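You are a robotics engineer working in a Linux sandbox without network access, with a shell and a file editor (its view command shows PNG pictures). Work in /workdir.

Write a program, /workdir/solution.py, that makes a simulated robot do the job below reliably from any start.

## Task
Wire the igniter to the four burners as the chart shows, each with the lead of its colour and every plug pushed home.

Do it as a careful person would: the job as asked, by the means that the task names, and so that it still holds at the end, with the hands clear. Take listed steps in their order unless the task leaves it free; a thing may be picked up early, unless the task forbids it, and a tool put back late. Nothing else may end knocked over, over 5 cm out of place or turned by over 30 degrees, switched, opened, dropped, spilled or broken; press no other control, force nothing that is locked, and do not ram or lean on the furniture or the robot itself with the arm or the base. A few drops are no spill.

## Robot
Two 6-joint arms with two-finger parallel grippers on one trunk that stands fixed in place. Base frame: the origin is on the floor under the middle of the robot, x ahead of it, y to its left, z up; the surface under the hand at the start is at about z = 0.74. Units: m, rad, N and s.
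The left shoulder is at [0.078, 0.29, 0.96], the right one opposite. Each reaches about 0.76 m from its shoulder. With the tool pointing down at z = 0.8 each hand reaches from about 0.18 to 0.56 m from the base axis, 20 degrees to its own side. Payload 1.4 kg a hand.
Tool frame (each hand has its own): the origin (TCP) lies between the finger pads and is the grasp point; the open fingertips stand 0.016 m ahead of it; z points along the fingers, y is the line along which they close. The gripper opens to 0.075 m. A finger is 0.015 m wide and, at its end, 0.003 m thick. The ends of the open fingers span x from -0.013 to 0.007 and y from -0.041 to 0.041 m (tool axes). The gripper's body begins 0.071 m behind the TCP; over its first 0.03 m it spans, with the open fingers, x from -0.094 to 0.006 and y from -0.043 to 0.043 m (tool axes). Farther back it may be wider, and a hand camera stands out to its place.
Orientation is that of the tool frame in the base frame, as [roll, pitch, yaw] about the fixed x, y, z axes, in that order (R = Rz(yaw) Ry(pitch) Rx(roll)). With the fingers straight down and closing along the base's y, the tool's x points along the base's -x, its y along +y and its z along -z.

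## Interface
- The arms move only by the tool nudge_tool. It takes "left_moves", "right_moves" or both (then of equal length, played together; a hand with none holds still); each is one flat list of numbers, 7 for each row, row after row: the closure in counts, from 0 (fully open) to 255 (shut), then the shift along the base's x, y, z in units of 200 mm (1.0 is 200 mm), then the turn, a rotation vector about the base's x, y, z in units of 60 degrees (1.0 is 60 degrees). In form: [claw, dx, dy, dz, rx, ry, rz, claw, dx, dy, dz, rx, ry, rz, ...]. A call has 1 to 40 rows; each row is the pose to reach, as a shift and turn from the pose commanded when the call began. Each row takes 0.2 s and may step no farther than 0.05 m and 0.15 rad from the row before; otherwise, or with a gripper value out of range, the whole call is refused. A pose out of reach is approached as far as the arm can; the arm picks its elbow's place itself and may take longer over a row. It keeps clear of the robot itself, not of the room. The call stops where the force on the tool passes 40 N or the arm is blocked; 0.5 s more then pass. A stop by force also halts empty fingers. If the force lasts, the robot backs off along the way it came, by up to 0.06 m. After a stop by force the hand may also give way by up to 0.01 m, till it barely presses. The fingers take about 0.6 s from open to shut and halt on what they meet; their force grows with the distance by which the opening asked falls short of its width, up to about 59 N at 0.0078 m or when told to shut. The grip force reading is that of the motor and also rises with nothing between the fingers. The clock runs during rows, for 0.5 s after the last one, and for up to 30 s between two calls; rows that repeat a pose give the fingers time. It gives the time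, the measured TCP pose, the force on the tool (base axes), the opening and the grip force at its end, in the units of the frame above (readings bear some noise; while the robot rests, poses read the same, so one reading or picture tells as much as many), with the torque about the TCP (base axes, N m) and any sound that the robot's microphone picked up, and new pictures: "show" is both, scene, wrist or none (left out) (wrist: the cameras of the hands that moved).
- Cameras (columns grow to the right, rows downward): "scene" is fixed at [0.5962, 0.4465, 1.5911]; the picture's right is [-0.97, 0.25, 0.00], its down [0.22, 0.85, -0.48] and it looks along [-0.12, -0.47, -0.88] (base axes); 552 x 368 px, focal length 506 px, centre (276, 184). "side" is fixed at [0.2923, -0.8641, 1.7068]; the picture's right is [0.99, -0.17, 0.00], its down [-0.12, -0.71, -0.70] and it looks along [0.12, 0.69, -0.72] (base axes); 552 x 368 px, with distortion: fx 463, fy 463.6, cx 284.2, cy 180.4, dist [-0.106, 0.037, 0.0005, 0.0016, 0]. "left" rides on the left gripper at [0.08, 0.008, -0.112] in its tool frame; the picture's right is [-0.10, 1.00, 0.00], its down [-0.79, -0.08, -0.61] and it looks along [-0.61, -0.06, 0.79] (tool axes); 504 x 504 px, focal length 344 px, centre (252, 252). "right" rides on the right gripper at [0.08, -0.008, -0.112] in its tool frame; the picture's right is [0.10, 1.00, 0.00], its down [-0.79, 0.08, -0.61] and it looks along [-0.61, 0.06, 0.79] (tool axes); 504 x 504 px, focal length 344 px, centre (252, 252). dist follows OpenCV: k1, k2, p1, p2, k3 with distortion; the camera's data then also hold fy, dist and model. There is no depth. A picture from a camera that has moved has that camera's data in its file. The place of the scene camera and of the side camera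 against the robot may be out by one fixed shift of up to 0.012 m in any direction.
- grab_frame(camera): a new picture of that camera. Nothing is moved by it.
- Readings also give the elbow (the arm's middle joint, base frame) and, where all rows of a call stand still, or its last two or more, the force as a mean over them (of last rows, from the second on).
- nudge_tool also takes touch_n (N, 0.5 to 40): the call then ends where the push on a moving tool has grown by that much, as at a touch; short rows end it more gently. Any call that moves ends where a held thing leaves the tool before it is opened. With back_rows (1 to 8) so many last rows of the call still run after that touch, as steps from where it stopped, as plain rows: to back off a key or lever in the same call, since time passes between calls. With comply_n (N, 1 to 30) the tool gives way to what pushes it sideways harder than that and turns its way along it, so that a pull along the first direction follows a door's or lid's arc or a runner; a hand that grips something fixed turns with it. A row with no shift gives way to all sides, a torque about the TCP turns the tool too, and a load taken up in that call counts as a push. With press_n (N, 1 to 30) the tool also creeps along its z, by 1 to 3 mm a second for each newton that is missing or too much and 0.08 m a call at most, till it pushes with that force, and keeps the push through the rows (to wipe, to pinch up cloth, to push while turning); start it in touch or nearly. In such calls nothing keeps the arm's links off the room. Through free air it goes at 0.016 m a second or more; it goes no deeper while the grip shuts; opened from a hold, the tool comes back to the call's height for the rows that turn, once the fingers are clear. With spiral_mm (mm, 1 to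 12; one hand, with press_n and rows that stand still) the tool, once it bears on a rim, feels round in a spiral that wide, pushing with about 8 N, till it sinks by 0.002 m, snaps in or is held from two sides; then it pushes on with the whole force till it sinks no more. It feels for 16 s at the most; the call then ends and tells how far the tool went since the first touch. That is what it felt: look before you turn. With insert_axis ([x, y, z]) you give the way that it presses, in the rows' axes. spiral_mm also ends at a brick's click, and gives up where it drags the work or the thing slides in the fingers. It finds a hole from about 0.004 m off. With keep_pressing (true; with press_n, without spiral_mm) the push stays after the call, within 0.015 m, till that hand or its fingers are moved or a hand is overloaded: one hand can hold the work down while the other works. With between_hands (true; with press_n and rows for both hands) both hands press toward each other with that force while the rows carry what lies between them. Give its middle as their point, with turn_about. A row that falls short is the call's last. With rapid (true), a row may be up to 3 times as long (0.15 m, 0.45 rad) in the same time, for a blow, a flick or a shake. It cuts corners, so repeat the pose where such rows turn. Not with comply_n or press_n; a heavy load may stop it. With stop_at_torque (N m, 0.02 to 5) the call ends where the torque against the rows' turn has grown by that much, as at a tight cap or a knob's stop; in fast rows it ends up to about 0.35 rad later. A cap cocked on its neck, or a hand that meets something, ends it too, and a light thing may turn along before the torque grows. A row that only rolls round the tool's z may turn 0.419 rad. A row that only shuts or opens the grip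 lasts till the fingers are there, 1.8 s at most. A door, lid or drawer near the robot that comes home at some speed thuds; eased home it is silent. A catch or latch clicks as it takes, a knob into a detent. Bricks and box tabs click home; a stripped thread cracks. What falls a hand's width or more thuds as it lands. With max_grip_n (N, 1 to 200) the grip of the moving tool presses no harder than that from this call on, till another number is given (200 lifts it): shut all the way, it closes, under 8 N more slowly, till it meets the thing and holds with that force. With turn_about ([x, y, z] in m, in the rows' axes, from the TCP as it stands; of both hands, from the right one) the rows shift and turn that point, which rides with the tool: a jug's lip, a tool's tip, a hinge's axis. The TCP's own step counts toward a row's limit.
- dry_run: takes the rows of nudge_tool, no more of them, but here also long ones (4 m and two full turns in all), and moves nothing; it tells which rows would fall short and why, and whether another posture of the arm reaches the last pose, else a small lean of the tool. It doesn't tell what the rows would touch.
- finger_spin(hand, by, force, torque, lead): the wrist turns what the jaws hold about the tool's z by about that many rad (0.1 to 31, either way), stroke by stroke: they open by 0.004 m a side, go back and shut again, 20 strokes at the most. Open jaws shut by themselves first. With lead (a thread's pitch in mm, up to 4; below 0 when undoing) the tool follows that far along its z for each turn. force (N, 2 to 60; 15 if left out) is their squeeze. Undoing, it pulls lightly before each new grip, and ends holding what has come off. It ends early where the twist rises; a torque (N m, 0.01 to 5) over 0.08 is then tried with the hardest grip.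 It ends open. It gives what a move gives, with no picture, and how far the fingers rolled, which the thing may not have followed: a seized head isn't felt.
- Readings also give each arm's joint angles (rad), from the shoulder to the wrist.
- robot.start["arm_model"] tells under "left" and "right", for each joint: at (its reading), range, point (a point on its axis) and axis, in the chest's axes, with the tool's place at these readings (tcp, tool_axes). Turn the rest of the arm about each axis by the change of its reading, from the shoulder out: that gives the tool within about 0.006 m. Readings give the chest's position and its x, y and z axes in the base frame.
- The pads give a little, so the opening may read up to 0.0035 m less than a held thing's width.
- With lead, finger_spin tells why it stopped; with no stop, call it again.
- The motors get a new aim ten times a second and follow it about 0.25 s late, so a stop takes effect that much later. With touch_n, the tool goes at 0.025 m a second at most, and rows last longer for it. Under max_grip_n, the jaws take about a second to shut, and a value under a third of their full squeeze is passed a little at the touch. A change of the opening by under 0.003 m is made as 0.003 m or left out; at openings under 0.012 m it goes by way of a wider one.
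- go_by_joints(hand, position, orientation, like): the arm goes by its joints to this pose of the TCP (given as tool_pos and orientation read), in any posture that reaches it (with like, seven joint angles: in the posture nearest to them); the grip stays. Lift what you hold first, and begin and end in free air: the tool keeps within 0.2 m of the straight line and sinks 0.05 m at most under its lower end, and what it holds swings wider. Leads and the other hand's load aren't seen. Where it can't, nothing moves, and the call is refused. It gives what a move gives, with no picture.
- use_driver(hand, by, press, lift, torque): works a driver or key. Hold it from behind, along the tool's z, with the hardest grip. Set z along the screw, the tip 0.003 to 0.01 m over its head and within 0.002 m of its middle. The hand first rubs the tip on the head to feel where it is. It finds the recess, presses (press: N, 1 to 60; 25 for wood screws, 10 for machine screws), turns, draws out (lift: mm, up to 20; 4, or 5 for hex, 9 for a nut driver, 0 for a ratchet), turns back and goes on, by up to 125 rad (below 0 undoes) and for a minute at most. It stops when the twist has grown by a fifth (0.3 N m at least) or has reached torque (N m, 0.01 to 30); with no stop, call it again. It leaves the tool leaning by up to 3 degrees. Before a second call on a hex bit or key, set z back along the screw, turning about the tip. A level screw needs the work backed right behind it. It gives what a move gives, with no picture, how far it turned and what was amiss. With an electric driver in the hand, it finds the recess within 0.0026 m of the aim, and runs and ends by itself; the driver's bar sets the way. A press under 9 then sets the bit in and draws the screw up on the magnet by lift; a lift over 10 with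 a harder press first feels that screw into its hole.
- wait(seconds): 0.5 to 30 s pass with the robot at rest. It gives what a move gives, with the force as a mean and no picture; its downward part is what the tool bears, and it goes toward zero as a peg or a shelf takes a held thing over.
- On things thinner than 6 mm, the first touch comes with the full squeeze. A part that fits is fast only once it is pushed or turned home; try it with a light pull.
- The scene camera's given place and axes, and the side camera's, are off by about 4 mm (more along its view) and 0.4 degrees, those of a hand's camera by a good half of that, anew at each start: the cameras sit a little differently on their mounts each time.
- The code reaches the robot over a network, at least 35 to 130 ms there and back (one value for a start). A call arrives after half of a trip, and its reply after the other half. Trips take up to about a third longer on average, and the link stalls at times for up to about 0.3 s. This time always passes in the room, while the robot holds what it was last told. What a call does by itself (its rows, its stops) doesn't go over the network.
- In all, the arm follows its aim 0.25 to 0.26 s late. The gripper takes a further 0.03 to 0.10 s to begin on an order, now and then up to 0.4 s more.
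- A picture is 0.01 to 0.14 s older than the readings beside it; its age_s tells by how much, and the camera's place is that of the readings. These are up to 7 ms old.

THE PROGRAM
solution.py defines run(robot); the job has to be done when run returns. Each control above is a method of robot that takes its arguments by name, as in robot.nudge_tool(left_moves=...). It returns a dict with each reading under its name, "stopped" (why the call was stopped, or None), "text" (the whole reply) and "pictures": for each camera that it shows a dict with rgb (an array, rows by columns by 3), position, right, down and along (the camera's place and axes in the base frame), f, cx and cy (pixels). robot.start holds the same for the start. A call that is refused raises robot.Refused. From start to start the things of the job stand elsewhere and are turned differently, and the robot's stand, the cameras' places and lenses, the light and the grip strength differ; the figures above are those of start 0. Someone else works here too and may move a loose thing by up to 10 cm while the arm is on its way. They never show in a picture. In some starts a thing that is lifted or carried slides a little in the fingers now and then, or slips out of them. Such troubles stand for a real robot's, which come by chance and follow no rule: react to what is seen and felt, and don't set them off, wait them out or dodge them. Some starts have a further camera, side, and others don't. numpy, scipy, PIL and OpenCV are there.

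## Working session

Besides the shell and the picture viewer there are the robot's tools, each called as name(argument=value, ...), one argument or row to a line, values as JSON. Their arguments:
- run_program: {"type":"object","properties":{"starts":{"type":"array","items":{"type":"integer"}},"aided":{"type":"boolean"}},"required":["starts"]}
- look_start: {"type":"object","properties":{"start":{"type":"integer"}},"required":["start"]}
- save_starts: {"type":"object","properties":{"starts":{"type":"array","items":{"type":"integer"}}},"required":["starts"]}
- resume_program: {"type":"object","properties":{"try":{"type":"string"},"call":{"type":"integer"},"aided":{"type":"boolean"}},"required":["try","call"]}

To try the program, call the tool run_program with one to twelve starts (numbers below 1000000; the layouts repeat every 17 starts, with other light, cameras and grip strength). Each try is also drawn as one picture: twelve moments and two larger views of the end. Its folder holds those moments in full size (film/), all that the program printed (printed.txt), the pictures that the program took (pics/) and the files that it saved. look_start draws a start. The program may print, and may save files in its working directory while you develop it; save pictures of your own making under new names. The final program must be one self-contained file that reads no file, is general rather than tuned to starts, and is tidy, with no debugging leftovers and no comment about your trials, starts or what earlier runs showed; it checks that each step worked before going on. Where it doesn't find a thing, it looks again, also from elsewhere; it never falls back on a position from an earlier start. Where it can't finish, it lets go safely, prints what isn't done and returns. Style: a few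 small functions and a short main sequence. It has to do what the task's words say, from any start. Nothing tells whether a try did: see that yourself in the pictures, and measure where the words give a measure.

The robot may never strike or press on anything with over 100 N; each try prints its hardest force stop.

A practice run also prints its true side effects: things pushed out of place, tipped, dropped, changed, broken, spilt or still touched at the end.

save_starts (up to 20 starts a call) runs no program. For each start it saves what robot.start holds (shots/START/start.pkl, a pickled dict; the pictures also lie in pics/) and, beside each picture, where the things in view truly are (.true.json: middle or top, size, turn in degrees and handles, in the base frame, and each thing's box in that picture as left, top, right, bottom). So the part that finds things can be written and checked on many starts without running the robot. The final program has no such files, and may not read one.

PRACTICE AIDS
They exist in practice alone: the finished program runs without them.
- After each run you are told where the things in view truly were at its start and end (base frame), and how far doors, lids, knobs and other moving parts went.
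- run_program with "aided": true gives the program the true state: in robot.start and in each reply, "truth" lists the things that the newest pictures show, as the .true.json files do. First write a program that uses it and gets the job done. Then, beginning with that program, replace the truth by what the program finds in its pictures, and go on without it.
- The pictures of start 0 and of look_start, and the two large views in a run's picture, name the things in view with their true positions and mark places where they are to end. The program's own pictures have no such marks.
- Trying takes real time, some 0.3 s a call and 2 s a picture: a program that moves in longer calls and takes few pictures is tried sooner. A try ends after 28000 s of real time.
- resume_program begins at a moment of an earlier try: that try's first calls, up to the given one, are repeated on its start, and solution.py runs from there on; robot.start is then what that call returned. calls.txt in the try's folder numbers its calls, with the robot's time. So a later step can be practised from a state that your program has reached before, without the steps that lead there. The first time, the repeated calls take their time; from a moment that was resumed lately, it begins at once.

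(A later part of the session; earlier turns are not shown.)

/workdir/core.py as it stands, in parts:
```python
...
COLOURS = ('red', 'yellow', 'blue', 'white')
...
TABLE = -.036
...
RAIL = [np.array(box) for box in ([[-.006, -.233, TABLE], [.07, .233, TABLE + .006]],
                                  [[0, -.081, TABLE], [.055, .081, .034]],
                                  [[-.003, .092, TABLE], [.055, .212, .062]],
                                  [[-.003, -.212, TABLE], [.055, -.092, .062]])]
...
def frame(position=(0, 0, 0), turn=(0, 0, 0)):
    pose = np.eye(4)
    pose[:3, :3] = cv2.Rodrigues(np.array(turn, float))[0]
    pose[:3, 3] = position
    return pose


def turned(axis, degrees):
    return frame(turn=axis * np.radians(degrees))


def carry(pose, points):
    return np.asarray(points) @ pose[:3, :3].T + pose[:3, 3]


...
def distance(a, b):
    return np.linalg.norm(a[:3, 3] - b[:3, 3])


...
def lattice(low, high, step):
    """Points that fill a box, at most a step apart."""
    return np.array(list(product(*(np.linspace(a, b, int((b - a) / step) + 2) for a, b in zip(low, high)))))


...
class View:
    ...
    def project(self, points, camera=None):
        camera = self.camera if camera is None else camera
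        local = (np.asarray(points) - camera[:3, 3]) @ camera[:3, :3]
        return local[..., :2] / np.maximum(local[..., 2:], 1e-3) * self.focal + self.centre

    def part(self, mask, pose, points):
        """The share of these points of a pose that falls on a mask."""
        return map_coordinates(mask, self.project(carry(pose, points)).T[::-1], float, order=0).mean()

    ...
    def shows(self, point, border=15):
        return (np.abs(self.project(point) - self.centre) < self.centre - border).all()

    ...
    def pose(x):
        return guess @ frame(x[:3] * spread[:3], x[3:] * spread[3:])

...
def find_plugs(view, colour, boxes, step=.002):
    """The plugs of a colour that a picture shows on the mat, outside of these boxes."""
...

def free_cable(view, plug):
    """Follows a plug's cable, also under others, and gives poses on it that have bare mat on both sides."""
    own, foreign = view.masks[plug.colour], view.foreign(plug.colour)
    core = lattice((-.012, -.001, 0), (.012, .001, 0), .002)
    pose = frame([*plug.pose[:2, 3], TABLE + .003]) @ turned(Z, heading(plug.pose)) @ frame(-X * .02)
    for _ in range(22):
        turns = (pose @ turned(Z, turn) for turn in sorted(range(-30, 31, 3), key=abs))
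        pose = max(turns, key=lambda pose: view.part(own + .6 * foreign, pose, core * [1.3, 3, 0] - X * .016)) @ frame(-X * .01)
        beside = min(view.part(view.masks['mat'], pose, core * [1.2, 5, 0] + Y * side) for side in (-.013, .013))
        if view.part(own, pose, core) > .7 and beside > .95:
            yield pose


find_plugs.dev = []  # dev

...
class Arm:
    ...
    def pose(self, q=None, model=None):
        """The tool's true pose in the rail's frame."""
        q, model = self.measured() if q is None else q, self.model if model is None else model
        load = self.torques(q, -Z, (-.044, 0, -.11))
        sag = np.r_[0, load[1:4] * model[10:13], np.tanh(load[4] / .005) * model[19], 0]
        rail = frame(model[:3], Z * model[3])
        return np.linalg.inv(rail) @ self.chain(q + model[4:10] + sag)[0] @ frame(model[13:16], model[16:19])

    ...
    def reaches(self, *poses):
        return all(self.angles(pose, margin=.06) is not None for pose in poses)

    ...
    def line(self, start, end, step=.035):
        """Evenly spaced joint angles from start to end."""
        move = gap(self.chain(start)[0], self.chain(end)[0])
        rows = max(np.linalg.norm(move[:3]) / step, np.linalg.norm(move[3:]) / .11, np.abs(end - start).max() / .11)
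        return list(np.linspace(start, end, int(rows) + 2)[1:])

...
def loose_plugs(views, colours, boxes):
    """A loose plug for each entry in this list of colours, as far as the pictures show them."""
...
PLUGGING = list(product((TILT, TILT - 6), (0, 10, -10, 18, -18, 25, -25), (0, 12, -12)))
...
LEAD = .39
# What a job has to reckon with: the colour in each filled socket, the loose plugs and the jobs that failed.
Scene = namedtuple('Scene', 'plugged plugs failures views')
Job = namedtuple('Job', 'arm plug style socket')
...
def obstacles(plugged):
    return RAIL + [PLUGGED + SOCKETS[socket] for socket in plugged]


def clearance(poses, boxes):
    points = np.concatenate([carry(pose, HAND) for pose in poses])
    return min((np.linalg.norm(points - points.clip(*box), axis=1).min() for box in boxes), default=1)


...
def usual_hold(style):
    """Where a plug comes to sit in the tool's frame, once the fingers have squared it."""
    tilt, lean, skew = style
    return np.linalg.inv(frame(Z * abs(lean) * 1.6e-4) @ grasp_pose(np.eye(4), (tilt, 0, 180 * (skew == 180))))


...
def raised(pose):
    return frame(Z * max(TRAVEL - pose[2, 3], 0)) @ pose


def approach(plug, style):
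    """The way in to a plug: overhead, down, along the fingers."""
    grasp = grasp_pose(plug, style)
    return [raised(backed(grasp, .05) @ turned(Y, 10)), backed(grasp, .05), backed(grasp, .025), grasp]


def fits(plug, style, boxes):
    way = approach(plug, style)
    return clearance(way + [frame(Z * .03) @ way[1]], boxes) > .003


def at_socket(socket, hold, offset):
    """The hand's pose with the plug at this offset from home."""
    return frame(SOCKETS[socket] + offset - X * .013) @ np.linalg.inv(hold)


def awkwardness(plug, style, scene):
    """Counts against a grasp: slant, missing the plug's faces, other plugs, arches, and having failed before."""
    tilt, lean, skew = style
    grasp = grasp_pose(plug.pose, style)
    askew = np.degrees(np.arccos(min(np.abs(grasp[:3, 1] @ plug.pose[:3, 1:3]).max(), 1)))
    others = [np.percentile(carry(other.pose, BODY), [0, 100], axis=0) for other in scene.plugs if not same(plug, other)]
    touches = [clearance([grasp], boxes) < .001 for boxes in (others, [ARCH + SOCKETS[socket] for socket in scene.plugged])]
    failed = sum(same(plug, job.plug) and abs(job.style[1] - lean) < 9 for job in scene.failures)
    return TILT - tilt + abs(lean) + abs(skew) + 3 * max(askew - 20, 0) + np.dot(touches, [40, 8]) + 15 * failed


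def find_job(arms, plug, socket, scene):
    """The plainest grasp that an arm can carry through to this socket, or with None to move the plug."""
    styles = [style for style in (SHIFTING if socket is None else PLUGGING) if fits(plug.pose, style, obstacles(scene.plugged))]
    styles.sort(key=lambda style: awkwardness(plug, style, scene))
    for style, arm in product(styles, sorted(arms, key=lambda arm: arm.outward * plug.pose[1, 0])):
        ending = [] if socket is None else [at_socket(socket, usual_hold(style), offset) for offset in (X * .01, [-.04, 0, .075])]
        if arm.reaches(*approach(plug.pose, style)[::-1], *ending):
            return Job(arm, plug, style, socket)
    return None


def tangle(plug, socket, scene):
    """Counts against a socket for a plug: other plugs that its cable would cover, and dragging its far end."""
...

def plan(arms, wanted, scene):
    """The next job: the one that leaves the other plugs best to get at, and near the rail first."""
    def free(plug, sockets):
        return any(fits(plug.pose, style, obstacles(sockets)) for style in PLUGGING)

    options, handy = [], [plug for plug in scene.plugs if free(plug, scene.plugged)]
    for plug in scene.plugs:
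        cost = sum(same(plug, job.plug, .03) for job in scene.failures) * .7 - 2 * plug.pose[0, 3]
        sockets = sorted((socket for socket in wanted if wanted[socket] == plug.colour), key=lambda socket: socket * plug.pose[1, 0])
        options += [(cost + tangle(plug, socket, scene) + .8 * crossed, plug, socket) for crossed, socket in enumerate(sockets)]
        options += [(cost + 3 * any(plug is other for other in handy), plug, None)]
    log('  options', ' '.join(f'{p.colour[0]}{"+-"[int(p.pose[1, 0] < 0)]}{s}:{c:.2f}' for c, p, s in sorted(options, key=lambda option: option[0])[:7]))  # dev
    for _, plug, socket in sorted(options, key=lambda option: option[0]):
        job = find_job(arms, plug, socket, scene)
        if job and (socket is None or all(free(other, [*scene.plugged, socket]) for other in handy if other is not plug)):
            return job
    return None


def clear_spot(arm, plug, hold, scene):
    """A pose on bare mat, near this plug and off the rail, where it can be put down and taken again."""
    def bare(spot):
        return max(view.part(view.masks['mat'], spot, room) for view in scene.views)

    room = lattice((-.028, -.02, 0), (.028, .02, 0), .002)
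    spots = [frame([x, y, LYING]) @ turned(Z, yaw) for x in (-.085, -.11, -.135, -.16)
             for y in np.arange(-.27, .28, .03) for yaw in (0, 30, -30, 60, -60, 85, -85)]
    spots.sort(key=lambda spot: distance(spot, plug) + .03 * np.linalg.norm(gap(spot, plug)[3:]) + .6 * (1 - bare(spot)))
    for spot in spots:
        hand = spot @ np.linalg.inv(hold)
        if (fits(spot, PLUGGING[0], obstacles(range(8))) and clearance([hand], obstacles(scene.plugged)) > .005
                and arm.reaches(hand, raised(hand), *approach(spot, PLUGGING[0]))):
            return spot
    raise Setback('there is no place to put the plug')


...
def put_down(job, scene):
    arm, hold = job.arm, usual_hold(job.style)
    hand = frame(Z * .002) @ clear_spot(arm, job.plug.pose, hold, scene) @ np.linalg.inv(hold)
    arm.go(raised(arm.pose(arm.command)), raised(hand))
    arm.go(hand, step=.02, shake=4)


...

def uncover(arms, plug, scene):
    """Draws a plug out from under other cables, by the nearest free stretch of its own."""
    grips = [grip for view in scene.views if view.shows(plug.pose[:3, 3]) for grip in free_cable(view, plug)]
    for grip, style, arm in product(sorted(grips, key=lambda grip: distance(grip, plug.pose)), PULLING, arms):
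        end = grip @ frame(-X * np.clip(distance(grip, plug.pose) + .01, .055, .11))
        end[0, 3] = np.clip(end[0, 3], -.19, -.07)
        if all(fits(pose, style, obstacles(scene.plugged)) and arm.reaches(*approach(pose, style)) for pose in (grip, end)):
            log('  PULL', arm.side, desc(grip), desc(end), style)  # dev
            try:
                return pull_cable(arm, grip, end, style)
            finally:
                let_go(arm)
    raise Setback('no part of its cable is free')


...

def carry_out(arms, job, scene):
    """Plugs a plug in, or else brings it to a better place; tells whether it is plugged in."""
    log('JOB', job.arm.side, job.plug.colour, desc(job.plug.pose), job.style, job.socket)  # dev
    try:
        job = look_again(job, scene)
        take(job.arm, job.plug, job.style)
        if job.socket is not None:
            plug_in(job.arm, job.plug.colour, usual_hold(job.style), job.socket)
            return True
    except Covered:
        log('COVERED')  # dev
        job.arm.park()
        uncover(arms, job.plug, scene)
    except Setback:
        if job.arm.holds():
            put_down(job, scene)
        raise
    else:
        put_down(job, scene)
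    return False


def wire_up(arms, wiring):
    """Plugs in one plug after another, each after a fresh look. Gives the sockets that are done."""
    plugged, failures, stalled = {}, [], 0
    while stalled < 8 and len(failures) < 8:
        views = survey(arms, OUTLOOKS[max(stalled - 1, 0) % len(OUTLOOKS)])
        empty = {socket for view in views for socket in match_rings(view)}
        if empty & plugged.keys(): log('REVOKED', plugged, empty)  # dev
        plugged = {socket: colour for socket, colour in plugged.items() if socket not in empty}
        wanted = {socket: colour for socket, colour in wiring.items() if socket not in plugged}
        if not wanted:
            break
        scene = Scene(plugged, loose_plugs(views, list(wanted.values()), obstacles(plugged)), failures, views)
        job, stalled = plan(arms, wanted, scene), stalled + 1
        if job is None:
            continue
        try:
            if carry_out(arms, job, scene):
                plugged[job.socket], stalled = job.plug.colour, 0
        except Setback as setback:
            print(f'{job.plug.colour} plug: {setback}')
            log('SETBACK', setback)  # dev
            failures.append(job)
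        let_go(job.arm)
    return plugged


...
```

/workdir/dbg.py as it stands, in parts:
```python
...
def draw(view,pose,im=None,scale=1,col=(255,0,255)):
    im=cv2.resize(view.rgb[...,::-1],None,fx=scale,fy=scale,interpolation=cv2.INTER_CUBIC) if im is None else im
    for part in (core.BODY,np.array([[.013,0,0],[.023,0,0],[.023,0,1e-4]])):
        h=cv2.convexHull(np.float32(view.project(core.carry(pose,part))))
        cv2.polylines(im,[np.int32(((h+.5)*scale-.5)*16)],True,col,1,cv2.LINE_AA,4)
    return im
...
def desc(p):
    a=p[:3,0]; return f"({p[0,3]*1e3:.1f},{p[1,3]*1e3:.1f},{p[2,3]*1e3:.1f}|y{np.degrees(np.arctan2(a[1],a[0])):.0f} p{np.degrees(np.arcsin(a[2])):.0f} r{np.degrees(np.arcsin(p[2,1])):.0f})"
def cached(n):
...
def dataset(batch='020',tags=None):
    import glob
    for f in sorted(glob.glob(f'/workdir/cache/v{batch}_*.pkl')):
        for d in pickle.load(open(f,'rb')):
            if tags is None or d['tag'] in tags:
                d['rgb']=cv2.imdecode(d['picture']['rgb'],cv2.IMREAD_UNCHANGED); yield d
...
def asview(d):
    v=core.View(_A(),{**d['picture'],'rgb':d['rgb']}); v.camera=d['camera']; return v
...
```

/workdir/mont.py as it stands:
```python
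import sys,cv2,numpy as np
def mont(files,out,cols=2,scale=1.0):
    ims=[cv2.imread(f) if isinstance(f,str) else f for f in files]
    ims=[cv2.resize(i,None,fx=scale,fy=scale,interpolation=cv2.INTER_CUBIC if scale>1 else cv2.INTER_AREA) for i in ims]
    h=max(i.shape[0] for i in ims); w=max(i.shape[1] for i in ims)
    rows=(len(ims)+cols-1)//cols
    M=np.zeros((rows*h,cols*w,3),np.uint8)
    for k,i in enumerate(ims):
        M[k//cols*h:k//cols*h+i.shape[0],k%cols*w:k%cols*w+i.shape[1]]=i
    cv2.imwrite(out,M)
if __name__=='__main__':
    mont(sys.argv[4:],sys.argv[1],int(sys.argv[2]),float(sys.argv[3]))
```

```bash
cd /workdir; cat /tmp/bash_jobs.1000/bd0c7c862984/stdout | tail -20; cat dbg.py; cat harness.py; cat stub.py
```

```text
8 8  Rw(-4,22)5 Rr(-8,-26)2 Lw(-4,-17)6[0.4] Ry(-16,11)3[0.6] Rr(-10,13)1 Lb(-15,-14)4 Rb(-19,25)0 Ry(-20,-28)7
9 19  Rw(-5,-30)6 Rw(-7,10)5 Rr(-9,20)1 Ry(-20,20)3 Lb(-20,-25)4 Lb(-13,13)0 Lr(-9,-20)2 Ly(-21,-19)None>(-160.0,-180.0,-29.5|y-85 p0 r0) Ry(-16,-18)7
0 9  Rw(-3,24)5 Lr(-10,-19)2 Lb(-15,29)0 Ry(-19,12)3 Rr(-10,21)1 Lb(-19,-10)4 Lw(-6,-16)6 Ry(-9,-26)7
1 17  Lw(-4,24)5 Lr(-9,-20)2 Rr(-8,19)1 Lb(-8,27)0 Lb(-14,-11)4 Lw(-5,-15)6 Ry(-20,22)3 Ly(-20,-17)None>(-160.0,-180.0,-29.5|y-85 p0 r0) Ry(-16,-18)7
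2 8  Lr(-0,-28)2 Lr(-4,11)1 Lw(-7,26)5 Lb(-11,-17)4 Lb(-12,22)0 Ly(-17,28)3 Ly(-17,-11)7 Lw(-5,-13)6
3 11  Rr(-12,-26)2 Ry(-21,14)3 Ry(-21,-25)7 Lb(-4,-9)4[0.7] Rw(-3,12)5 Rw(-6,-27)6 Rr(-11,13)1 Rb(-3,30)0
4 19  Rw(-8,21)5 Rr(-8,-26)2 Ry(-12,26)3 Rb(-15,-27)4 Rb(-10,11)0 Rr(-3,13)1 Rw(-4,-17)6[0.6] Ly(-18,-12)None>(-135.0,-120.0,-29.5|y-85 p0 r0) Ry(-14,-12)7
5 8  Rw(-3,14)5 Lb(-6,29)0 Rr(-15,26)1 Lr(-2,-11)2 Lb(-15,-8)4 Rw(-7,-26)6 Ry(-17,21)3 Ry(-17,-18)7
6 13  Lr(-5,31)1 Rb(-16,-26)4 Rb(-13,13)0 Lr(-3,-7)2 Lw(-2,24)5 Rw(-8,-14)6 Ry(-17,26)3 Ly(-22,-13)None>(-135.0,-120.0,-29.5|y-85 p0 r0) Ry(-14,-12)7
7 7  Rb(-8,-26)4 Rw(-8,20)5 Rw(-13,-18)6 Ry(-4,8)3 Rr(-3,-23)2[0.2] Ry(-14,-29)7 Rb(-15,11)0[0.8] Rr(-10,14)1
import cv2,numpy as np,core,pickle,builtins,os
from mont import mont
if not hasattr(builtins,'log'): builtins.log=lambda *a:None
np.set_printoptions(suppress=True, linewidth=220, precision=4)
def draw(view,pose,im=None,scale=1,col=(255,0,255)):
    im=cv2.resize(view.rgb[...,::-1],None,fx=scale,fy=scale,interpolation=cv2.INTER_CUBIC) if im is None else im
    for part in (core.BODY,np.array([[.013,0,0],[.023,0,0],[.023,0,1e-4]])):
        h=cv2.convexHull(np.float32(view.project(core.carry(pose,part))))
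        cv2.polylines(im,[np.int32(((h+.5)*scale-.5)*16)],True,col,1,cv2.LINE_AA,4)
    return im
def crop(view,pose,half=50,scale=4,extra=(),text=''):
    im=draw(view,pose,None,scale)
    for p in extra: cv2.circle(im,tuple(np.int32(((view.project(p).clip(-999,999)+.5)*scale-.5)*16)),40,(0,255,255),1,cv2.LINE_AA,4)
    c=(view.project(pose[:3,3])*scale).astype(int); h=half*scale
    im=cv2.copyMakeBorder(im,h,h,h,h,cv2.BORDER_CONSTANT); c=c.clip(0,504*scale)
    return cv2.putText(im[c[1]:c[1]+2*h,c[0]:c[0]+2*h].copy(),text,(2,12),0,.42,(0,255,255),1)
def desc(p):
    a=p[:3,0]; return f"({p[0,3]*1e3:.1f},{p[1,3]*1e3:.1f},{p[2,3]*1e3:.1f}|y{np.degrees(np.arctan2(a[1],a[0])):.0f} p{np.degrees(np.arcsin(a[2])):.0f} r{np.degrees(np.arcsin(p[2,1])):.0f})"
def cached(n):
    st,d=pickle.load(open(f'/workdir/cache/{n}.pkl','rb'))
    class Rb: start=st
    arms=[]; f=f'/workdir/cache/m{n}.pkl'; M=pickle.load(open(f,'rb')) if os.path.exists(f) else {}
    for side in('left','right'):
        a=core.Arm(Rb,side); a.all=[]
        if side in M: a.model[:19],a.mount=M[side]
        else: a.find_mount([core.View(a,st['pictures'][side])]); a.model[:13]=d[side]['model'][:13]
        for q,rgb,marks in d[side]['views']:
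            a.measured=lambda q=q:q
            v=core.View(a,{**st['pictures'][side],'rgb':rgb}); a.all.append(v)
            if marks is not None and len(marks[0]): a.sightings[v]={int(np.abs(core.SOCKETS[:,1]-p[1]).argmin()):x for p,x in zip(*marks)}
        del a.measured
        if side not in M:
            v=list(a.sightings)[-1]; a.calibrate(v,a.sightings[v]); M[side]=a.model,a.mount; pickle.dump(M,open(f,'wb'))
            for v in a.all: v.camera=a.pose(v.q)@a.mount
        arms.append(a)
    return arms
SHOWN=[]
def show(view,plug,tag):
    half=int(np.clip(.028*view.focal/core.distance(plug.pose,view.camera),30,80))
    im=crop(view,plug.pose,half,3,extra=core.SOCKETS); im=cv2.resize(im,(220,220),interpolation=cv2.INTER_AREA)
    SHOWN.append(cv2.putText(im,f'{REC.n} {tag} {plug.share:.2f}',(2,12),0,.42,(0,255,255),1))
    if REC.robot: mont(SHOWN,'dbg.png',8)
builtins.show=show; builtins.desc=desc
def truth(col,near=None):
    return [(np.round(np.array(t['centre'])*1e3).astype(int).tolist(),t['yaw'],t['tilt']) for t in REC.last.get('truth',[]) if t['name']==col+' lead plug']
builtins.truth=truth
def dataset(batch='020',tags=None):
    import glob
    for f in sorted(glob.glob(f'/workdir/cache/v{batch}_*.pkl')):
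        for d in pickle.load(open(f,'rb')):
            if tags is None or d['tag'] in tags:
                d['rgb']=cv2.imdecode(d['picture']['rgb'],cv2.IMREAD_UNCHANGED); yield d
class _A:
    slack=0;PLAY=0;mount=np.eye(4)
    def measured(s): return 0
    def pose(s,q): return np.eye(4)
def asview(d):
    v=core.View(_A(),{**d['picture'],'rgb':d['rgb']}); v.camera=d['camera']; return v
def truepos(d):
    o=np.array([.48 if d['rail'][0]<.505 else .53,round(d['rail'][1]/.05)*.05,.776])
    return [(t['name'].split()[0],np.array(t['centre'])-o,t['tilt']-90) for t in d['truth'] if t['name'].endswith('plug')]
"""Development only: records calls, replays them offline or in front of a resumed run."""
import pickle, os, sys, time, traceback, builtins, numpy as np, cv2
np.set_printoptions(suppress=True, linewidth=220, precision=4)
OUT=[None]
def log(*a):
    print(*a, file=OUT[0] or sys.stdout, flush=True)
def pack(r):
    r=dict(r)
    if r.get('pictures'):
        r['pictures']={k:{**p,'rgb':cv2.imencode('.png',p['rgb'],[cv2.IMWRITE_PNG_COMPRESSION,1])[1]} for k,p in r['pictures'].items()}
    return r
def unpack(r):
    r=dict(r)
    if r.get('pictures'):
        r['pictures']={k:{**p,'rgb':cv2.imdecode(p['rgb'],cv2.IMREAD_UNCHANGED)} for k,p in r['pictures'].items()}
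    return r
def load(run):
    f=open(f'/workdir/runs/{run}/rec.pkl','rb'); L=[]
    while True:
        try: L.append(pickle.load(f))
        except EOFError: return L
class End(BaseException): pass
class Refused(Exception): pass
class Rec:
    def __init__(s, robot, past=None):
        s.robot=robot; s.past=past or []; s.n=0; s.Refused=robot.Refused if robot else Refused
        s.f=open('rec.pkl','wb') if robot else None
        s.start=unpack(s.past[0][2]) if s.past else robot.start
        s.last=s.start; s.dump(('start',{},pack(s.start)))
    def dump(s,x):
        if s.f: pickle.dump(x,s.f); s.f.flush()
    def __getattr__(s,name):
        def call(**k):
            s.n+=1
            if s.n<len(s.past):
                r=unpack(s.past[s.n][2])
                if s.past[s.n][0]!=name: log('REPLAY MISMATCH',s.n,name,s.past[s.n][0])
            elif s.robot is None: raise End()
            else:
                try: r=getattr(s.robot,name)(**k)
                except s.robot.Refused as e:
                    log('REFUSED',e); s.n-=1; raise
            s.dump((name,k,pack(r))); s.last=r
            extra=[x for x in r['text'].split('\n') if not x.startswith(('left_','right_','chest','t:','left joints','right joints','taken','stops so far'))]
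            if extra and name!='grab_frame': log(f'  [{s.n}] t={r.get("t")}',' | '.join(extra)[:330])
            return r
        return call
def run(robot, main, resume=None):
    OUT[0]=open('log.txt','w'); t=time.time()
    R=Rec(robot, load(resume[0])[:resume[1]+1] if resume else None)
    builtins.log=log; builtins.REC=R
    try: main(R)
    except Exception:
        log(traceback.format_exc()); print(traceback.format_exc()[-600:])
    log('END calls',R.n,'t',R.last.get('t'),'real',round(time.time()-t),'cpu',round(time.process_time()))
def replay(run, main, upto=None):
    R=Rec(None, load(run)[:upto+1 if upto else None]); builtins.log=log; builtins.REC=R
    try: main(R)
    except End: pass
    return R
import sys; sys.path.insert(0, '/workdir')
import harness, core, dbg
def run(robot): harness.run(robot, core.run)
```

```bash
cd /workdir; export OMP_NUM_THREADS=1; cat > t3.py <<'E'
from dbg import *
from core import *
import time,sys
class REC: n=0
builtins.REC=REC
if os.environ.get('V'): builtins.log=print
W={0:'blue',1:'red',2:'red',3:'yellow',4:'blue',5:'white',6:'white',7:'yellow'}
for n in map(int,sys.argv[1:]):
    arms=cached(n); t=time.time(); views=[a.all[-1] for a in arms]
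    plugs=loose_plugs(views,list(W.values()),RAIL)
    plugged={}; s=''; k=0
    while plugs and k<13:
        k+=1
        sc=Scene(plugged,plugs,[],views); j=plan(arms,{k:c for k,c in W.items() if k not in plugged},sc)
        if not j: s+=' STUCK '+str([desc(p.pose) for p in plugs]); break
        s+=f' {j.arm.side[0].upper()}{j.plug.colour[0]}({j.plug.pose[0,3]*100:.0f},{j.plug.pose[1,3]*100:.0f}){j.socket}'+('' if j.socket is None or tangle(j.plug,j.socket,sc)<.1 else f'[{tangle(j.plug,j.socket,sc):.1f}]')
        plugs=[p for p in plugs if p is not j.plug]
        if j.socket is None:
            sp=clear_spot(j.arm,j.plug.pose,usual_hold(j.style),sc); plugs.append(j.plug._replace(pose=sp)); s+='>'+desc(sp)
        else: plugged[j.socket]=j.plug.colour
    print(n,round(time.time()-t),s,flush=True)
E
V=1 timeout 300 python t3.py 10; timeout 250 python t3.py 11 12 13 14 15 16
```

```text
survey 0 b(-103,-230,-77) 0.76 b(-187,154,105) 0.39 r(-38,267,89) 0.81 r(-46,-125,-91) 0.80 w(-78,-167,-91) 0.85 w(-72,226,89) 0.80 y(-134,309,80) 0.84 y(-197,-79,-100) 0.76 
  options r+1:0.08 b-4:0.21 y+3:0.27 w+5:0.33 r+2:0.88 r-2:0.88 w-5:0.96
  options r-2:0.09 b-4:0.21 y+3:0.27 w+5:0.33 w-5:0.96 b-0:1.05 b+0:1.15
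  options w+5:0.14 b-4:0.21 w-6:0.24 y+3:0.27 w+6:0.94 w-5:0.96 b-0:1.05
  options b-4:0.21 y+3:0.27 b-0:1.01 w-6:1.01 b+0:1.15 y-3:1.24 b+4:1.29
  options y+3:0.27 b+0:0.37 w-6:1.01 y-3:1.24 y-7:1.95 y+7:2.07 w-None:3.16
  options b+0:0.37 w-6:1.01 y-7:1.39 w-None:3.16 b+None:3.37 y-None:3.39
  options b+0:0.37 y-7:0.39 b+None:3.37 y-None:3.39
  options b+0:0.27 y-7:0.39 b+None:3.27 y-None:3.39
  options y-7:0.39 y-None:3.39
  options y-7:0.27 y-None:3.27
  options y-7:0.27 y-None:3.27
  options y-7:0.27 y-None:3.27
  options y-7:0.27 y-None:3.27
10 42  Lr(-4,27)1 Lr(-5,-13)2 Lw(-7,23)5 Rb(-10,-23)4 Ly(-13,31)3 Lw(-8,-17)6[0.9] Rb(-19,15)None>(-135.0,150.0,-29.5|y85 p0 r0) Lb(-14,15)0 Ly(-20,-8)None>(-135.0,-30.0,-29.5|y-85 p0 r0) Ly(-14,-3)None>(-135.0,-30.0,-29.5|y-85 p0 r0) Ly(-14,-3)None>(-135.0,-30.0,-29.5|y-85 p0 r0) Ly(-14,-3)None>(-135.0,-30.0,-29.5|y-85 p0 r0) Ly(-14,-3)None>(-135.0,-30.0,-29.5|y-85 p0 r0)
11 10  Lb(-2,-31)4 Lw(-6,-18)6 Lw(-5,20)5 Lr(-10,19)1 Ry(-18,11)3 Ly(-21,-27)7[0.6] Rb(-3,7)None>(-135.0,90.0,-29.5|y85 p0 r0) Lb(-14,9)0 Lr(-9,-20)2
12 25  Rr(-1,-28)2 Rw(-8,14)5 Lw(-6,-25)6 Lb(-13,-29)4 Ry(-19,18)3 Ry(-17,-21)7 Lr(-4,11)1[1.0] Rb(-15,11)None>(-110.0,90.0,-29.5|y85 p0 r0) Lb(-11,9)0
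13 19  Lb(-9,28)0 Lw(-11,-25)6 Lb(-14,-10)4 Lw(-4,13)5 Lr(-7,-16)2[0.2] Ry(-19,15)3 Ly(-17,-24)7 Rr(-16,21)None>(-160.0,120.0,-29.5|y85 p0 r0) Lr(-16,12)1
14 7  Rr(-13,28)1 Lr(-11,-11)2[0.2] Rw(-4,-23)6 Rw(-6,16)5 Lb(-4,33)0 Lb(-18,-3)4 Ry(-16,19)3 Ry(-21,-20)7
15 11  Rw(-3,24)5 Rw(-3,-15)6 Rb(-12,-25)4 Ry(-17,22)3 Rb(-20,13)0 Ry(-21,-16)7 Rr(-3,8)1[0.5] Rr(-2,-30)2
16 7  Rw(-5,-26)6 Ly(-11,30)3 Lb(-13,23)0[0.1] Lr(-10,-19)2 Lb(-14,-16)4[0.2] Ry(-4,-7)7 Rw(-4,11)5 Rr(-12,20)1
```

```bash
cd /workdir; export OMP_NUM_THREADS=1; cat > /tmp/p.py <<'E'
s=open('/workdir/part3.py').read()
def rep(a,b,n=1):
    global s
    assert s.count(a)>=1,a
    s=s.replace(a,b)
rep("""# What a job has to reckon with: the colour in each filled socket, the loose plugs and the jobs that failed.
Scene = namedtuple('Scene', 'plugged plugs failures views')""","""# What a job has to reckon with. `wanted` and `plugged` give the colour of each empty and each filled socket.
Scene = namedtuple('Scene', 'arms views wanted plugged plugs failures')""")
rep("""def plan(arms, wanted, scene):""","""def sockets_for(plug, scene):
    \"\"\"The empty sockets of a plug's colour, first the one on its side.\"\"\"
    return sorted((socket for socket, colour in scene.wanted.items() if colour == plug.colour), key=lambda socket: socket * plug.pose[1, 0])


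def plan(scene):""")
rep("""        sockets = sorted((socket for socket in wanted if wanted[socket] == plug.colour), key=lambda socket: socket * plug.pose[1, 0])
""","")
rep("in enumerate(sockets)]\n        options += [(cost + 3","in enumerate(sockets_for(plug, scene))]\n        options += [(cost + 3")
rep("job = find_job(arms, plug, socket, scene)\n        if job and","job = find_job(scene.arms, plug, socket, scene)\n        if job and")
rep("""def clear_spot(arm, plug, hold, scene):
    \"\"\"A pose on bare mat, near this plug and off the rail, where it can be put down and taken again.\"\"\"""","""def clear_spot(job, scene):
    \"\"\"The hand's pose to put a plug on bare mat nearby, from where an arm can take it to its socket.\"\"\"""")
rep("""    room = lattice((-.028, -.02, 0), (.028, .02, 0), .002)
""","""    plug, plain, room = job.plug.pose, PLUGGING[0], lattice((-.028, -.02, 0), (.028, .02, 0), .002)
    takers = [arm for arm, socket in product(scene.arms, sockets_for(job.plug, scene)[:1]) if arm.reaches(*ending(socket, plain))]
""")
rep("""        hand = spot @ np.linalg.inv(hold)
        if (fits(spot, PLUGGING[0], obstacles(range(8))) and clearance([hand], obstacles(scene.plugged)) > .005
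                and arm.reaches(hand, raised(hand), *approach(spot, PLUGGING[0]))):
            return spot
""","""        hand = frame(Z * .002) @ spot @ np.linalg.inv(usual_hold(job.style))
        if (fits(spot, plain, obstacles(range(8))) and clearance([hand], obstacles(scene.plugged)) > .005
                and job.arm.reaches(hand, raised(hand)) and any(arm.reaches(*approach(spot, plain)) for arm in takers)):
            return hand
""")
rep("""def awkwardness(""","""def ending(socket, style):
    \"\"\"The poses that bound the hand's way to a socket.\"\"\"
    return [at_socket(socket, usual_hold(style), offset) for offset in (X * .01, [-.04, 0, .075]) if socket is not None]


def awkwardness(""")
rep("""        ending = [] if socket is None else [at_socket(socket, usual_hold(style), offset) for offset in (X * .01, [-.04, 0, .075])]
        if arm.reaches(*approach(plug.pose, style)[::-1], *ending):""","""        if arm.reaches(*approach(plug.pose, style)[::-1], *ending(socket, style)):""")
rep("""    arm, hold = job.arm, usual_hold(job.style)
    hand = frame(Z * .002) @ clear_spot(arm, job.plug.pose, hold, scene) @ np.linalg.inv(hold)
""","""    arm, hand = job.arm, clear_spot(job, scene)
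""")
rep("def uncover(arms, plug, scene):","def uncover(plug, scene):")
rep("PULLING, arms):","PULLING, scene.arms):")
rep("def carry_out(arms, job, scene):","def carry_out(job, scene):")
rep("uncover(arms, job.plug, scene)","uncover(job.plug, scene)")
rep("Scene(plugged, loose_plugs(views, list(wanted.values()), obstacles(plugged)), failures, views)","Scene(arms, views, wanted, plugged, loose_plugs(views, list(wanted.values()), obstacles(plugged)), failures)")
rep("plan(arms, wanted, scene), stalled","plan(scene), stalled")
rep("carry_out(arms, job, scene):\n                plugged","carry_out(job, scene):\n                plugged")
open('/workdir/part3.py','w').write(s)
t=open('/workdir/t3.py').read()
t=t.replace("sc=Scene(plugged,plugs,[],views); j=plan(arms,{k:c for k,c in W.items() if k not in plugged},sc)","sc=Scene(arms,views,{k:c for k,c in W.items() if k not in plugged},plugged,plugs,[]); j=plan(sc)")
t=t.replace("sp=clear_spot(j.arm,j.plug.pose,usual_hold(j.style),sc);","sp=clear_spot(j,sc)@usual_hold(j.style);")
open('/workdir/t3.py','w').write(t)
E
python /tmp/p.py && cat part1.py part2.py part3.py > core.py && (timeout 280 python t3.py 10 11 12 13 > d1.txt & timeout 280 python t3.py 1 4 6 9; wait; cat d1.txt)
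```

```text
1 11  Lw(-4,24)5 Lr(-9,-20)2 Rr(-8,19)1 Lb(-8,27)0 Lb(-14,-11)4 Lw(-5,-15)6 Ry(-20,22)3 Ly(-20,-17)None>(-160.0,-150.0,-27.5|y-60 p-0 r0) Ry(-16,-15)7
4 10  Rw(-8,21)5 Rr(-8,-26)2 Ry(-12,26)3 Rb(-15,-27)4 Rb(-10,11)0 Rr(-3,13)1 Rw(-4,-17)6[0.6] Ly(-18,-12)None>(-135.0,-120.0,-27.5|y-60 p-0 r0) Ry(-14,-12)7
6 10  Lr(-5,31)1 Rb(-16,-26)4 Rb(-13,13)0 Lr(-3,-7)2 Lw(-2,24)5 Rw(-8,-14)6 Ry(-17,26)3 Ly(-22,-13)None>(-135.0,-120.0,-27.5|y-60 p-0 r0) Ry(-14,-12)7
9 11  Rw(-5,-30)6 Rw(-7,10)5 Rr(-9,20)1 Ry(-20,20)3 Lb(-20,-25)4 Lb(-13,13)0 Lr(-9,-20)2 Ly(-21,-19)None>(-160.0,-180.0,-27.5|y-60 p-0 r0) Ry(-16,-18)7
10 22  Lr(-4,27)1 Lr(-5,-13)2 Lw(-7,23)5 Rb(-10,-23)4 Ly(-13,31)3 Lw(-8,-17)6[0.9] Rb(-19,15)None>(-135.0,150.0,-27.5|y60 p-0 r0) Lb(-14,15)0 Ly(-20,-8)None>(-160.0,-150.0,-27.5|y-60 p-0 r0) Ry(-16,-15)7
11 9  Lb(-2,-31)4 Lw(-6,-18)6 Lw(-5,20)5 Lr(-10,19)1 Ry(-18,11)3 Ly(-21,-27)7[0.6] Rb(-3,7)None>(-135.0,90.0,-27.5|y60 p0 r0) Lb(-14,9)0 Lr(-9,-20)2
12 25  Rr(-1,-28)2 Rw(-8,14)5 Lw(-6,-25)6 Lb(-13,-29)4 Ry(-19,18)3 Ry(-17,-21)7 Lr(-4,11)1[1.0] Rb(-15,11)None>(-110.0,90.0,-27.5|y60 p-0 r0) Lb(-11,9)0
13 18  Lb(-9,28)0 Lw(-11,-25)6 Lb(-14,-10)4 Lw(-4,13)5 Lr(-7,-16)2[0.2] Ry(-19,15)3 Ly(-17,-24)7 Rr(-16,21)None>(-85.0,150.0,-27.5|y60 p0 r0) Lr(-8,15)1
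```

```bash
cd /workdir; export OMP_NUM_THREADS=1; cat t19.py; cat dump.py; ls cache | head -60; ls runs | tail -30; cat mont.py
```

```text
# survey detection on all views of a batch; saves per-candidate records
from dbg import *
from core import *
import core,sys,time,collections
tag=sys.argv[1]; sel=eval(sys.argv[3]) if len(sys.argv)>3 else None; ims=[]; t0=time.time(); good=[]; bad=[]; seen=collections.defaultdict(lambda:[set(),set(),[]]); k=0
for i,d in enumerate(dataset(sys.argv[2],[tag])):
    k=i//2
    if sel and d['start'] not in sel: continue
    if d['start']==55 and d['n']>290: continue
    v=asview(d); T=truepos(d); key=(d['start'],k if tag=='survey' else i)
    T=[t for t in T if t[1][2]<-.015 and (tag=='survey' or (t[0]==d['colour'] and np.linalg.norm(t[1]-d['guess'][:3,3])<.03))]
    for t in T: seen[key][0].add((t[0],*t[1].round(2))); seen[key][2].append((v,t))
    for c in (COLOURS if tag=='survey' else [d['colour']]):
        for p in find_plugs(v,c,d.get('boxes',[])):
            if tag=='above' and distance(p.pose,d['guess'])>.03: continue
            t=min([t for t in T if t[0]==c] or [(c,np.ones(3),0)],key=lambda t:np.linalg.norm(t[1]-p.pose[:3,3])); e=np.linalg.norm(t[1]-p.pose[:3,3])
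            if e<.018: good.append([p.share,e*1e3,(p.pose[2,3]-t[1][2])*1e3,np.degrees(np.arcsin(p.pose[2,0]))-t[2]]); seen[key][1].add((t[0],*t[1].round(2)))
            else: bad.append(p.share)
            if e>=.018 or p.share<.5: ims.append((e<.018,-p.share,crop(v,p.pose,40 if tag=='survey' else 60,2 if tag=='survey' else 1,text=f"{d['start']}.{d['n']} {p.share:.2f} {'ok' if e<.018 else 'BAD'} {c[0]}")))
    if tag=='survey' and i%2: 
        a,b,vs=seen[key]; seen[key][2]=[x for x in vs if (x[1][0],*x[1][1].round(2)) not in b]
miss=0; ims=[x[2] for x in sorted(ims,key=lambda x:x[:2])]
for key,(a,b,vs) in seen.items():
    for m in a-b:
        if any(m[0]==x[0] and np.abs(np.subtract(m[1:],x[1:])).max()<.011 for x in b): continue
        miss+=1; v,t=min([x for x in vs if (x[1][0],*x[1][1].round(2))==m],key=lambda x:np.linalg.norm(x[0].camera[:3,3]-x[1][1])); ims.insert(0,crop(v,frame(t[1])@np.diag([.1,.1,.1,1]),40 if tag=='survey' else 60,2 if tag=='survey' else 1,text=f'{key[0]} MISS {m[0]}'))
print(len(good),'miss',miss,'bad',np.round(sorted(bad),2),time.time()-t0); print(np.percentile(good,[0,5,50,95,100],axis=0).round(2))
mont(ims[:50],f'v/{tag}.png',10)
"""python dump.py batch starts...: replays runs and keeps the close views"""
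import sys,importlib.util,harness,builtins,pickle,numpy as np,cv2,inspect
cv2.setNumThreads(1)
spec=importlib.util.spec_from_file_location('core',f'old/core_{sys.argv[1]}.py'); core=importlib.util.module_from_spec(spec); sys.modules['core']=core; spec.loader.exec_module(core)
import dbg
harness.OUT[0]=open('/dev/null','w'); builtins.show=lambda *a:None
fit,find,look=core.fit_plug,core.find_plugs,core.Arm.look
def lk(a):
    v=look(a); v.n=REC.n; v.side=a.side; v.rail=a.model[:4].copy(); v.width=a.width(); return v
core.Arm.look=lk
def keep(v,**k): D.append(dict(n=v.n,side=v.side,camera=v.camera,rail=v.rail,width=v.width,**k))
def fit2(v,c,g,s,*a,**k):
    p=fit(v,c,g,s,*a,**k); who=inspect.stack(0)[1].function
    if who in('take','measure_hold'): keep(v,tag='near' if who=='take' else 'hold',colour=c,guess=g,pose=p.pose,share=p.share)
    return p
def find2(v,c,b):
    fr=inspect.stack(0)[1]
    if not b: keep(v,tag='above',colour=c,guess=fr.frame.f_locals['job'].plug.pose,job=fr.frame.f_locals['job'][2:])
    elif not any(d['n']==v.n for d in D): keep(v,tag='survey',boxes=b)
    return find(v,c,b)
find2.dev=[]; core.fit_plug,core.find_plugs=fit2,find2
for s in sys.argv[2:]:
    D=[]; run=f'{sys.argv[1]}_start{s}'; R=harness.replay(run,core.run)
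    for d in D: r=R.past[d['n']][2]; d['picture']=r['pictures'][d['side']]; d['truth']=r.get('truth'); d['start']=int(s)
    pickle.dump(D,open(f'cache/v{run}.pkl','wb')); print(s,len(D),R.n,flush=True)
0.pkl
1.pkl
10.pkl
11.pkl
12.pkl
13.pkl
14.pkl
15.pkl
16.pkl
2.pkl
3.pkl
4.pkl
5.pkl
6.pkl
7.pkl
8.pkl
9.pkl
D.pkl
cand1.pkl
cand2.pkl
close.pkl
m0.pkl
m1.pkl
m10.pkl
m11.pkl
m12.pkl
m13.pkl
m14.pkl
m15.pkl
m16.pkl
m2.pkl
m3.pkl
m4.pkl
m5.pkl
m6.pkl
m7.pkl
m8.pkl
m9.pkl
v020_start34.pkl
v020_start35.pkl
v020_start36.pkl
v020_start37.pkl
v020_start38.pkl
v020_start39.pkl
v020_start40.pkl
v020_start41.pkl
v020_start42.pkl
v020_start43.pkl
v020_start44.pkl
v020_start45.pkl
v022_start46.pkl
v022_start47.pkl
v022_start48.pkl
v022_start49.pkl
v022_start50.pkl
v022_start51.pkl
v022_start52.pkl
v022_start53.pkl
v022_start54.pkl
v022_start55.pkl
017_start9
018_start0
018_start9
019_start0
019_start9
020_start34
020_start35
020_start36
020_start37
020_start38
020_start39
020_start40
020_start41
020_start42
020_start43
020_start44
020_start45
021_start35
022_start46
022_start47
022_start48
022_start49
022_start50
022_start51
022_start52
022_start53
022_start54
022_start55
022_start56
022_start57
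import sys,cv2,numpy as np
def mont(files,out,cols=2,scale=1.0):
    ims=[cv2.imread(f) if isinstance(f,str) else f for f in files]
    ims=[cv2.resize(i,None,fx=scale,fy=scale,interpolation=cv2.INTER_CUBIC if scale>1 else cv2.INTER_AREA) for i in ims]
    h=max(i.shape[0] for i in ims); w=max(i.shape[1] for i in ims)
    rows=(len(ims)+cols-1)//cols
    M=np.zeros((rows*h,cols*w,3),np.uint8)
    for k,i in enumerate(ims):
        M[k//cols*h:k//cols*h+i.shape[0],k%cols*w:k%cols*w+i.shape[1]]=i
    cv2.imwrite(out,M)
if __name__=='__main__':
    mont(sys.argv[4:],sys.argv[1],int(sys.argv[2]),float(sys.argv[3]))
```

```bash
cd /workdir; export OMP_NUM_THREADS=1; cat > t22.py <<'E'
# cable tracing on the last surveys
from dbg import *
from core import *
import sys
want=eval(sys.argv[2]); ims=[]
for d in dataset(sys.argv[1],['survey']):
    if d['start'] not in want or not want[d['start']][0]<=d['n']<=want[d['start']][1]: continue
    v=asview(d); im=np.ascontiguousarray(v.rgb[...,::-1]); im=cv2.resize(im,None,fx=1.3,fy=1.3); k=0
    for c in COLOURS:
        for p in find_plugs(v,c,d['boxes']):
            k+=1; draw(v,p.pose,im,1.3)
            for g in free_cable(v,p):
                a=(v.project(carry(g,[[0,-.008,0],[0,.008,0]]))+.5)*1.3
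                cv2.line(im,tuple(np.int32(a[0])),tuple(np.int32(a[1])),(255,0,255),1,cv2.LINE_AA)
    if k: ims.append(cv2.putText(im[:520],f"{d['start']}.{d['n']} {d['side']}",(2,14),0,.5,(0,255,255),1))
mont(ims[:6],'v/a.png',3)
E
timeout 500 python t22.py 022 "{50:(205,240),55:(235,265)}"
```

```text
(no output)
```

View /workdir/v/a.png

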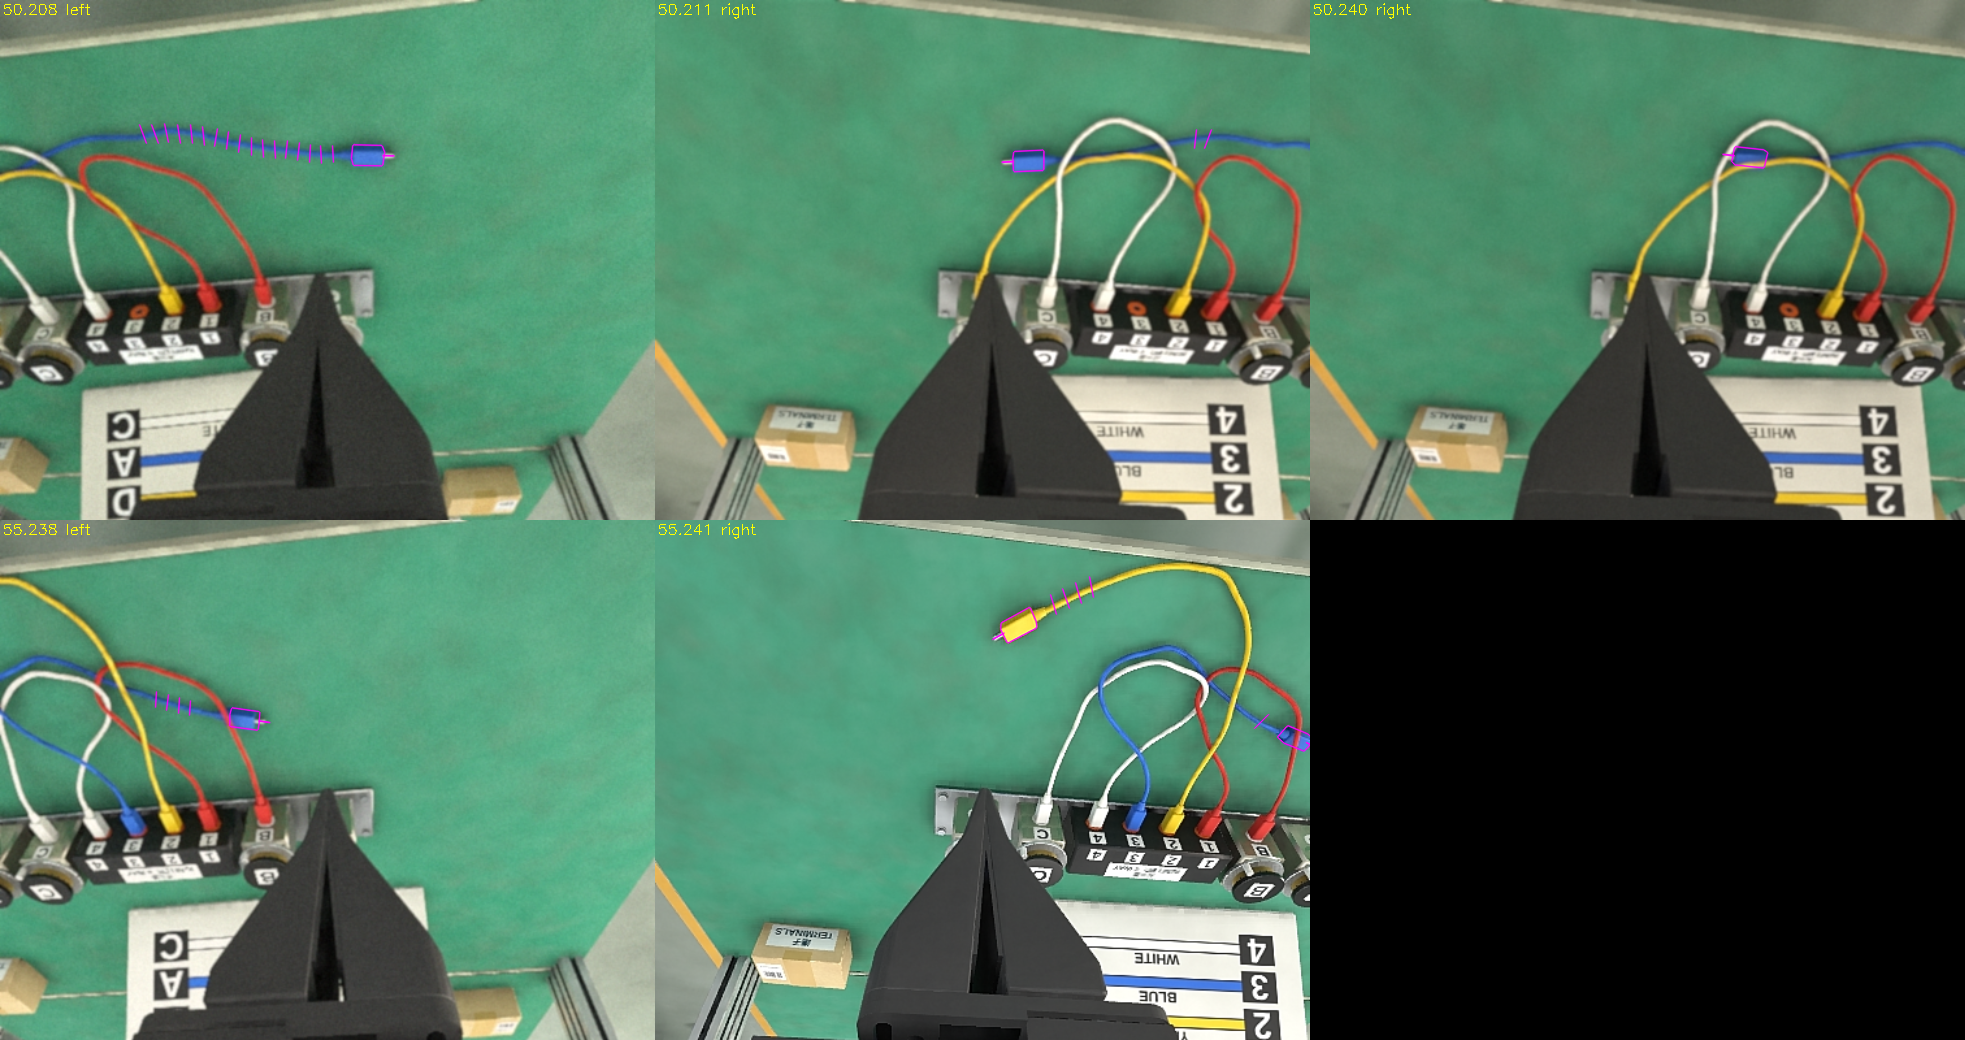

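```bash
cd /workdir; export OMP_NUM_THREADS=1; cat > /tmp/p.py <<'E'
s=open('/workdir/part1.py').read()
a=s.index('def free_cable'); b=s.index('find_plugs.dev = []')
s=s[:a]+'''def free_cable(view, plug):
    """Poses on a plug's cable, with x toward the plug, that have bare mat on both sides."""
    own, core = view.masks[plug.colour], lattice((-.012, -.001, 0), (.012, .001, 0), .002)
    spots = lattice((-.21, -.36, TABLE + .003), (-.07, .36, TABLE + .003), .004)
    for spot in spots[map_coordinates(own, view.project(spots).T[::-1], order=0)]:
        ahead = np.degrees(np.arctan2(*(plug.pose[:3, 3] - spot)[1::-1]))
        pose = max((frame(spot) @ turned(Z, ahead + turn) for turn in range(-60, 61, 6)), key=lambda pose: view.part(own, pose, core))
        beside = min(view.part(view.masks['mat'], pose, core * [1.1, 4, 0] + Y * side) for side in (-.0115, .0115))
        if view.part(own, pose, core) > .85 and beside > .95 and distance(pose, plug.pose) > .035:
            yield pose


'''+s[b:]
open('/workdir/part1.py','w').write(s)
s=open('/workdir/part3.py').read()
s=s.replace("for view in scene.views if view.shows(plug.pose[:3, 3]) for grip in","for view in scene.views for grip in")
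open('/workdir/part3.py','w').write(s)
E
python /tmp/p.py; cat part1.py part2.py part3.py > core.py; cat > t22.py <<'E'
# free cable on the last surveys
from dbg import *
from core import *
import sys,time
want=eval(sys.argv[2]); ims=[]; D=[d for d in dataset(sys.argv[1],['survey']) if d['start'] in want and want[d['start']][0]<=d['n']<=want[d['start']][1]]
for pair in zip(D[::2],D[1::2]):
  vs=[asview(d) for d in pair]; P=[p for v,d in zip(vs,pair) for c in COLOURS for p in find_plugs(v,c,d['boxes'])]
  for v,d in zip(vs,pair):
    im=np.ascontiguousarray(v.rgb[...,::-1]); im=cv2.resize(im,None,fx=1.3,fy=1.3); t=time.time()
    for p in P:
            draw(v,p.pose,im,1.3)
            for g in free_cable(v,p):
                a=(v.project(carry(g,[[0,-.008,0],[0,.008,0]]))+.5)*1.3
                cv2.line(im,tuple(np.int32(a[0])),tuple(np.int32(a[1])),(255,0,255),1,cv2.LINE_AA)
    print(time.time()-t)
    ims.append(cv2.putText(im[:400],f"{d['start']}.{d['n']} {d['side']}",(2,14),0,.5,(0,255,255),1))
mont(ims[:6],'v/a.png',2)
E
timeout 500 python t22.py 022 "{50:(230,241),55:(235,245),52:(200,230)}"
```

```text
0.6324806213378906
0.5080676078796387
3.587783098220825
3.360060453414917
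2.187417984008789
2.0717933177948
```

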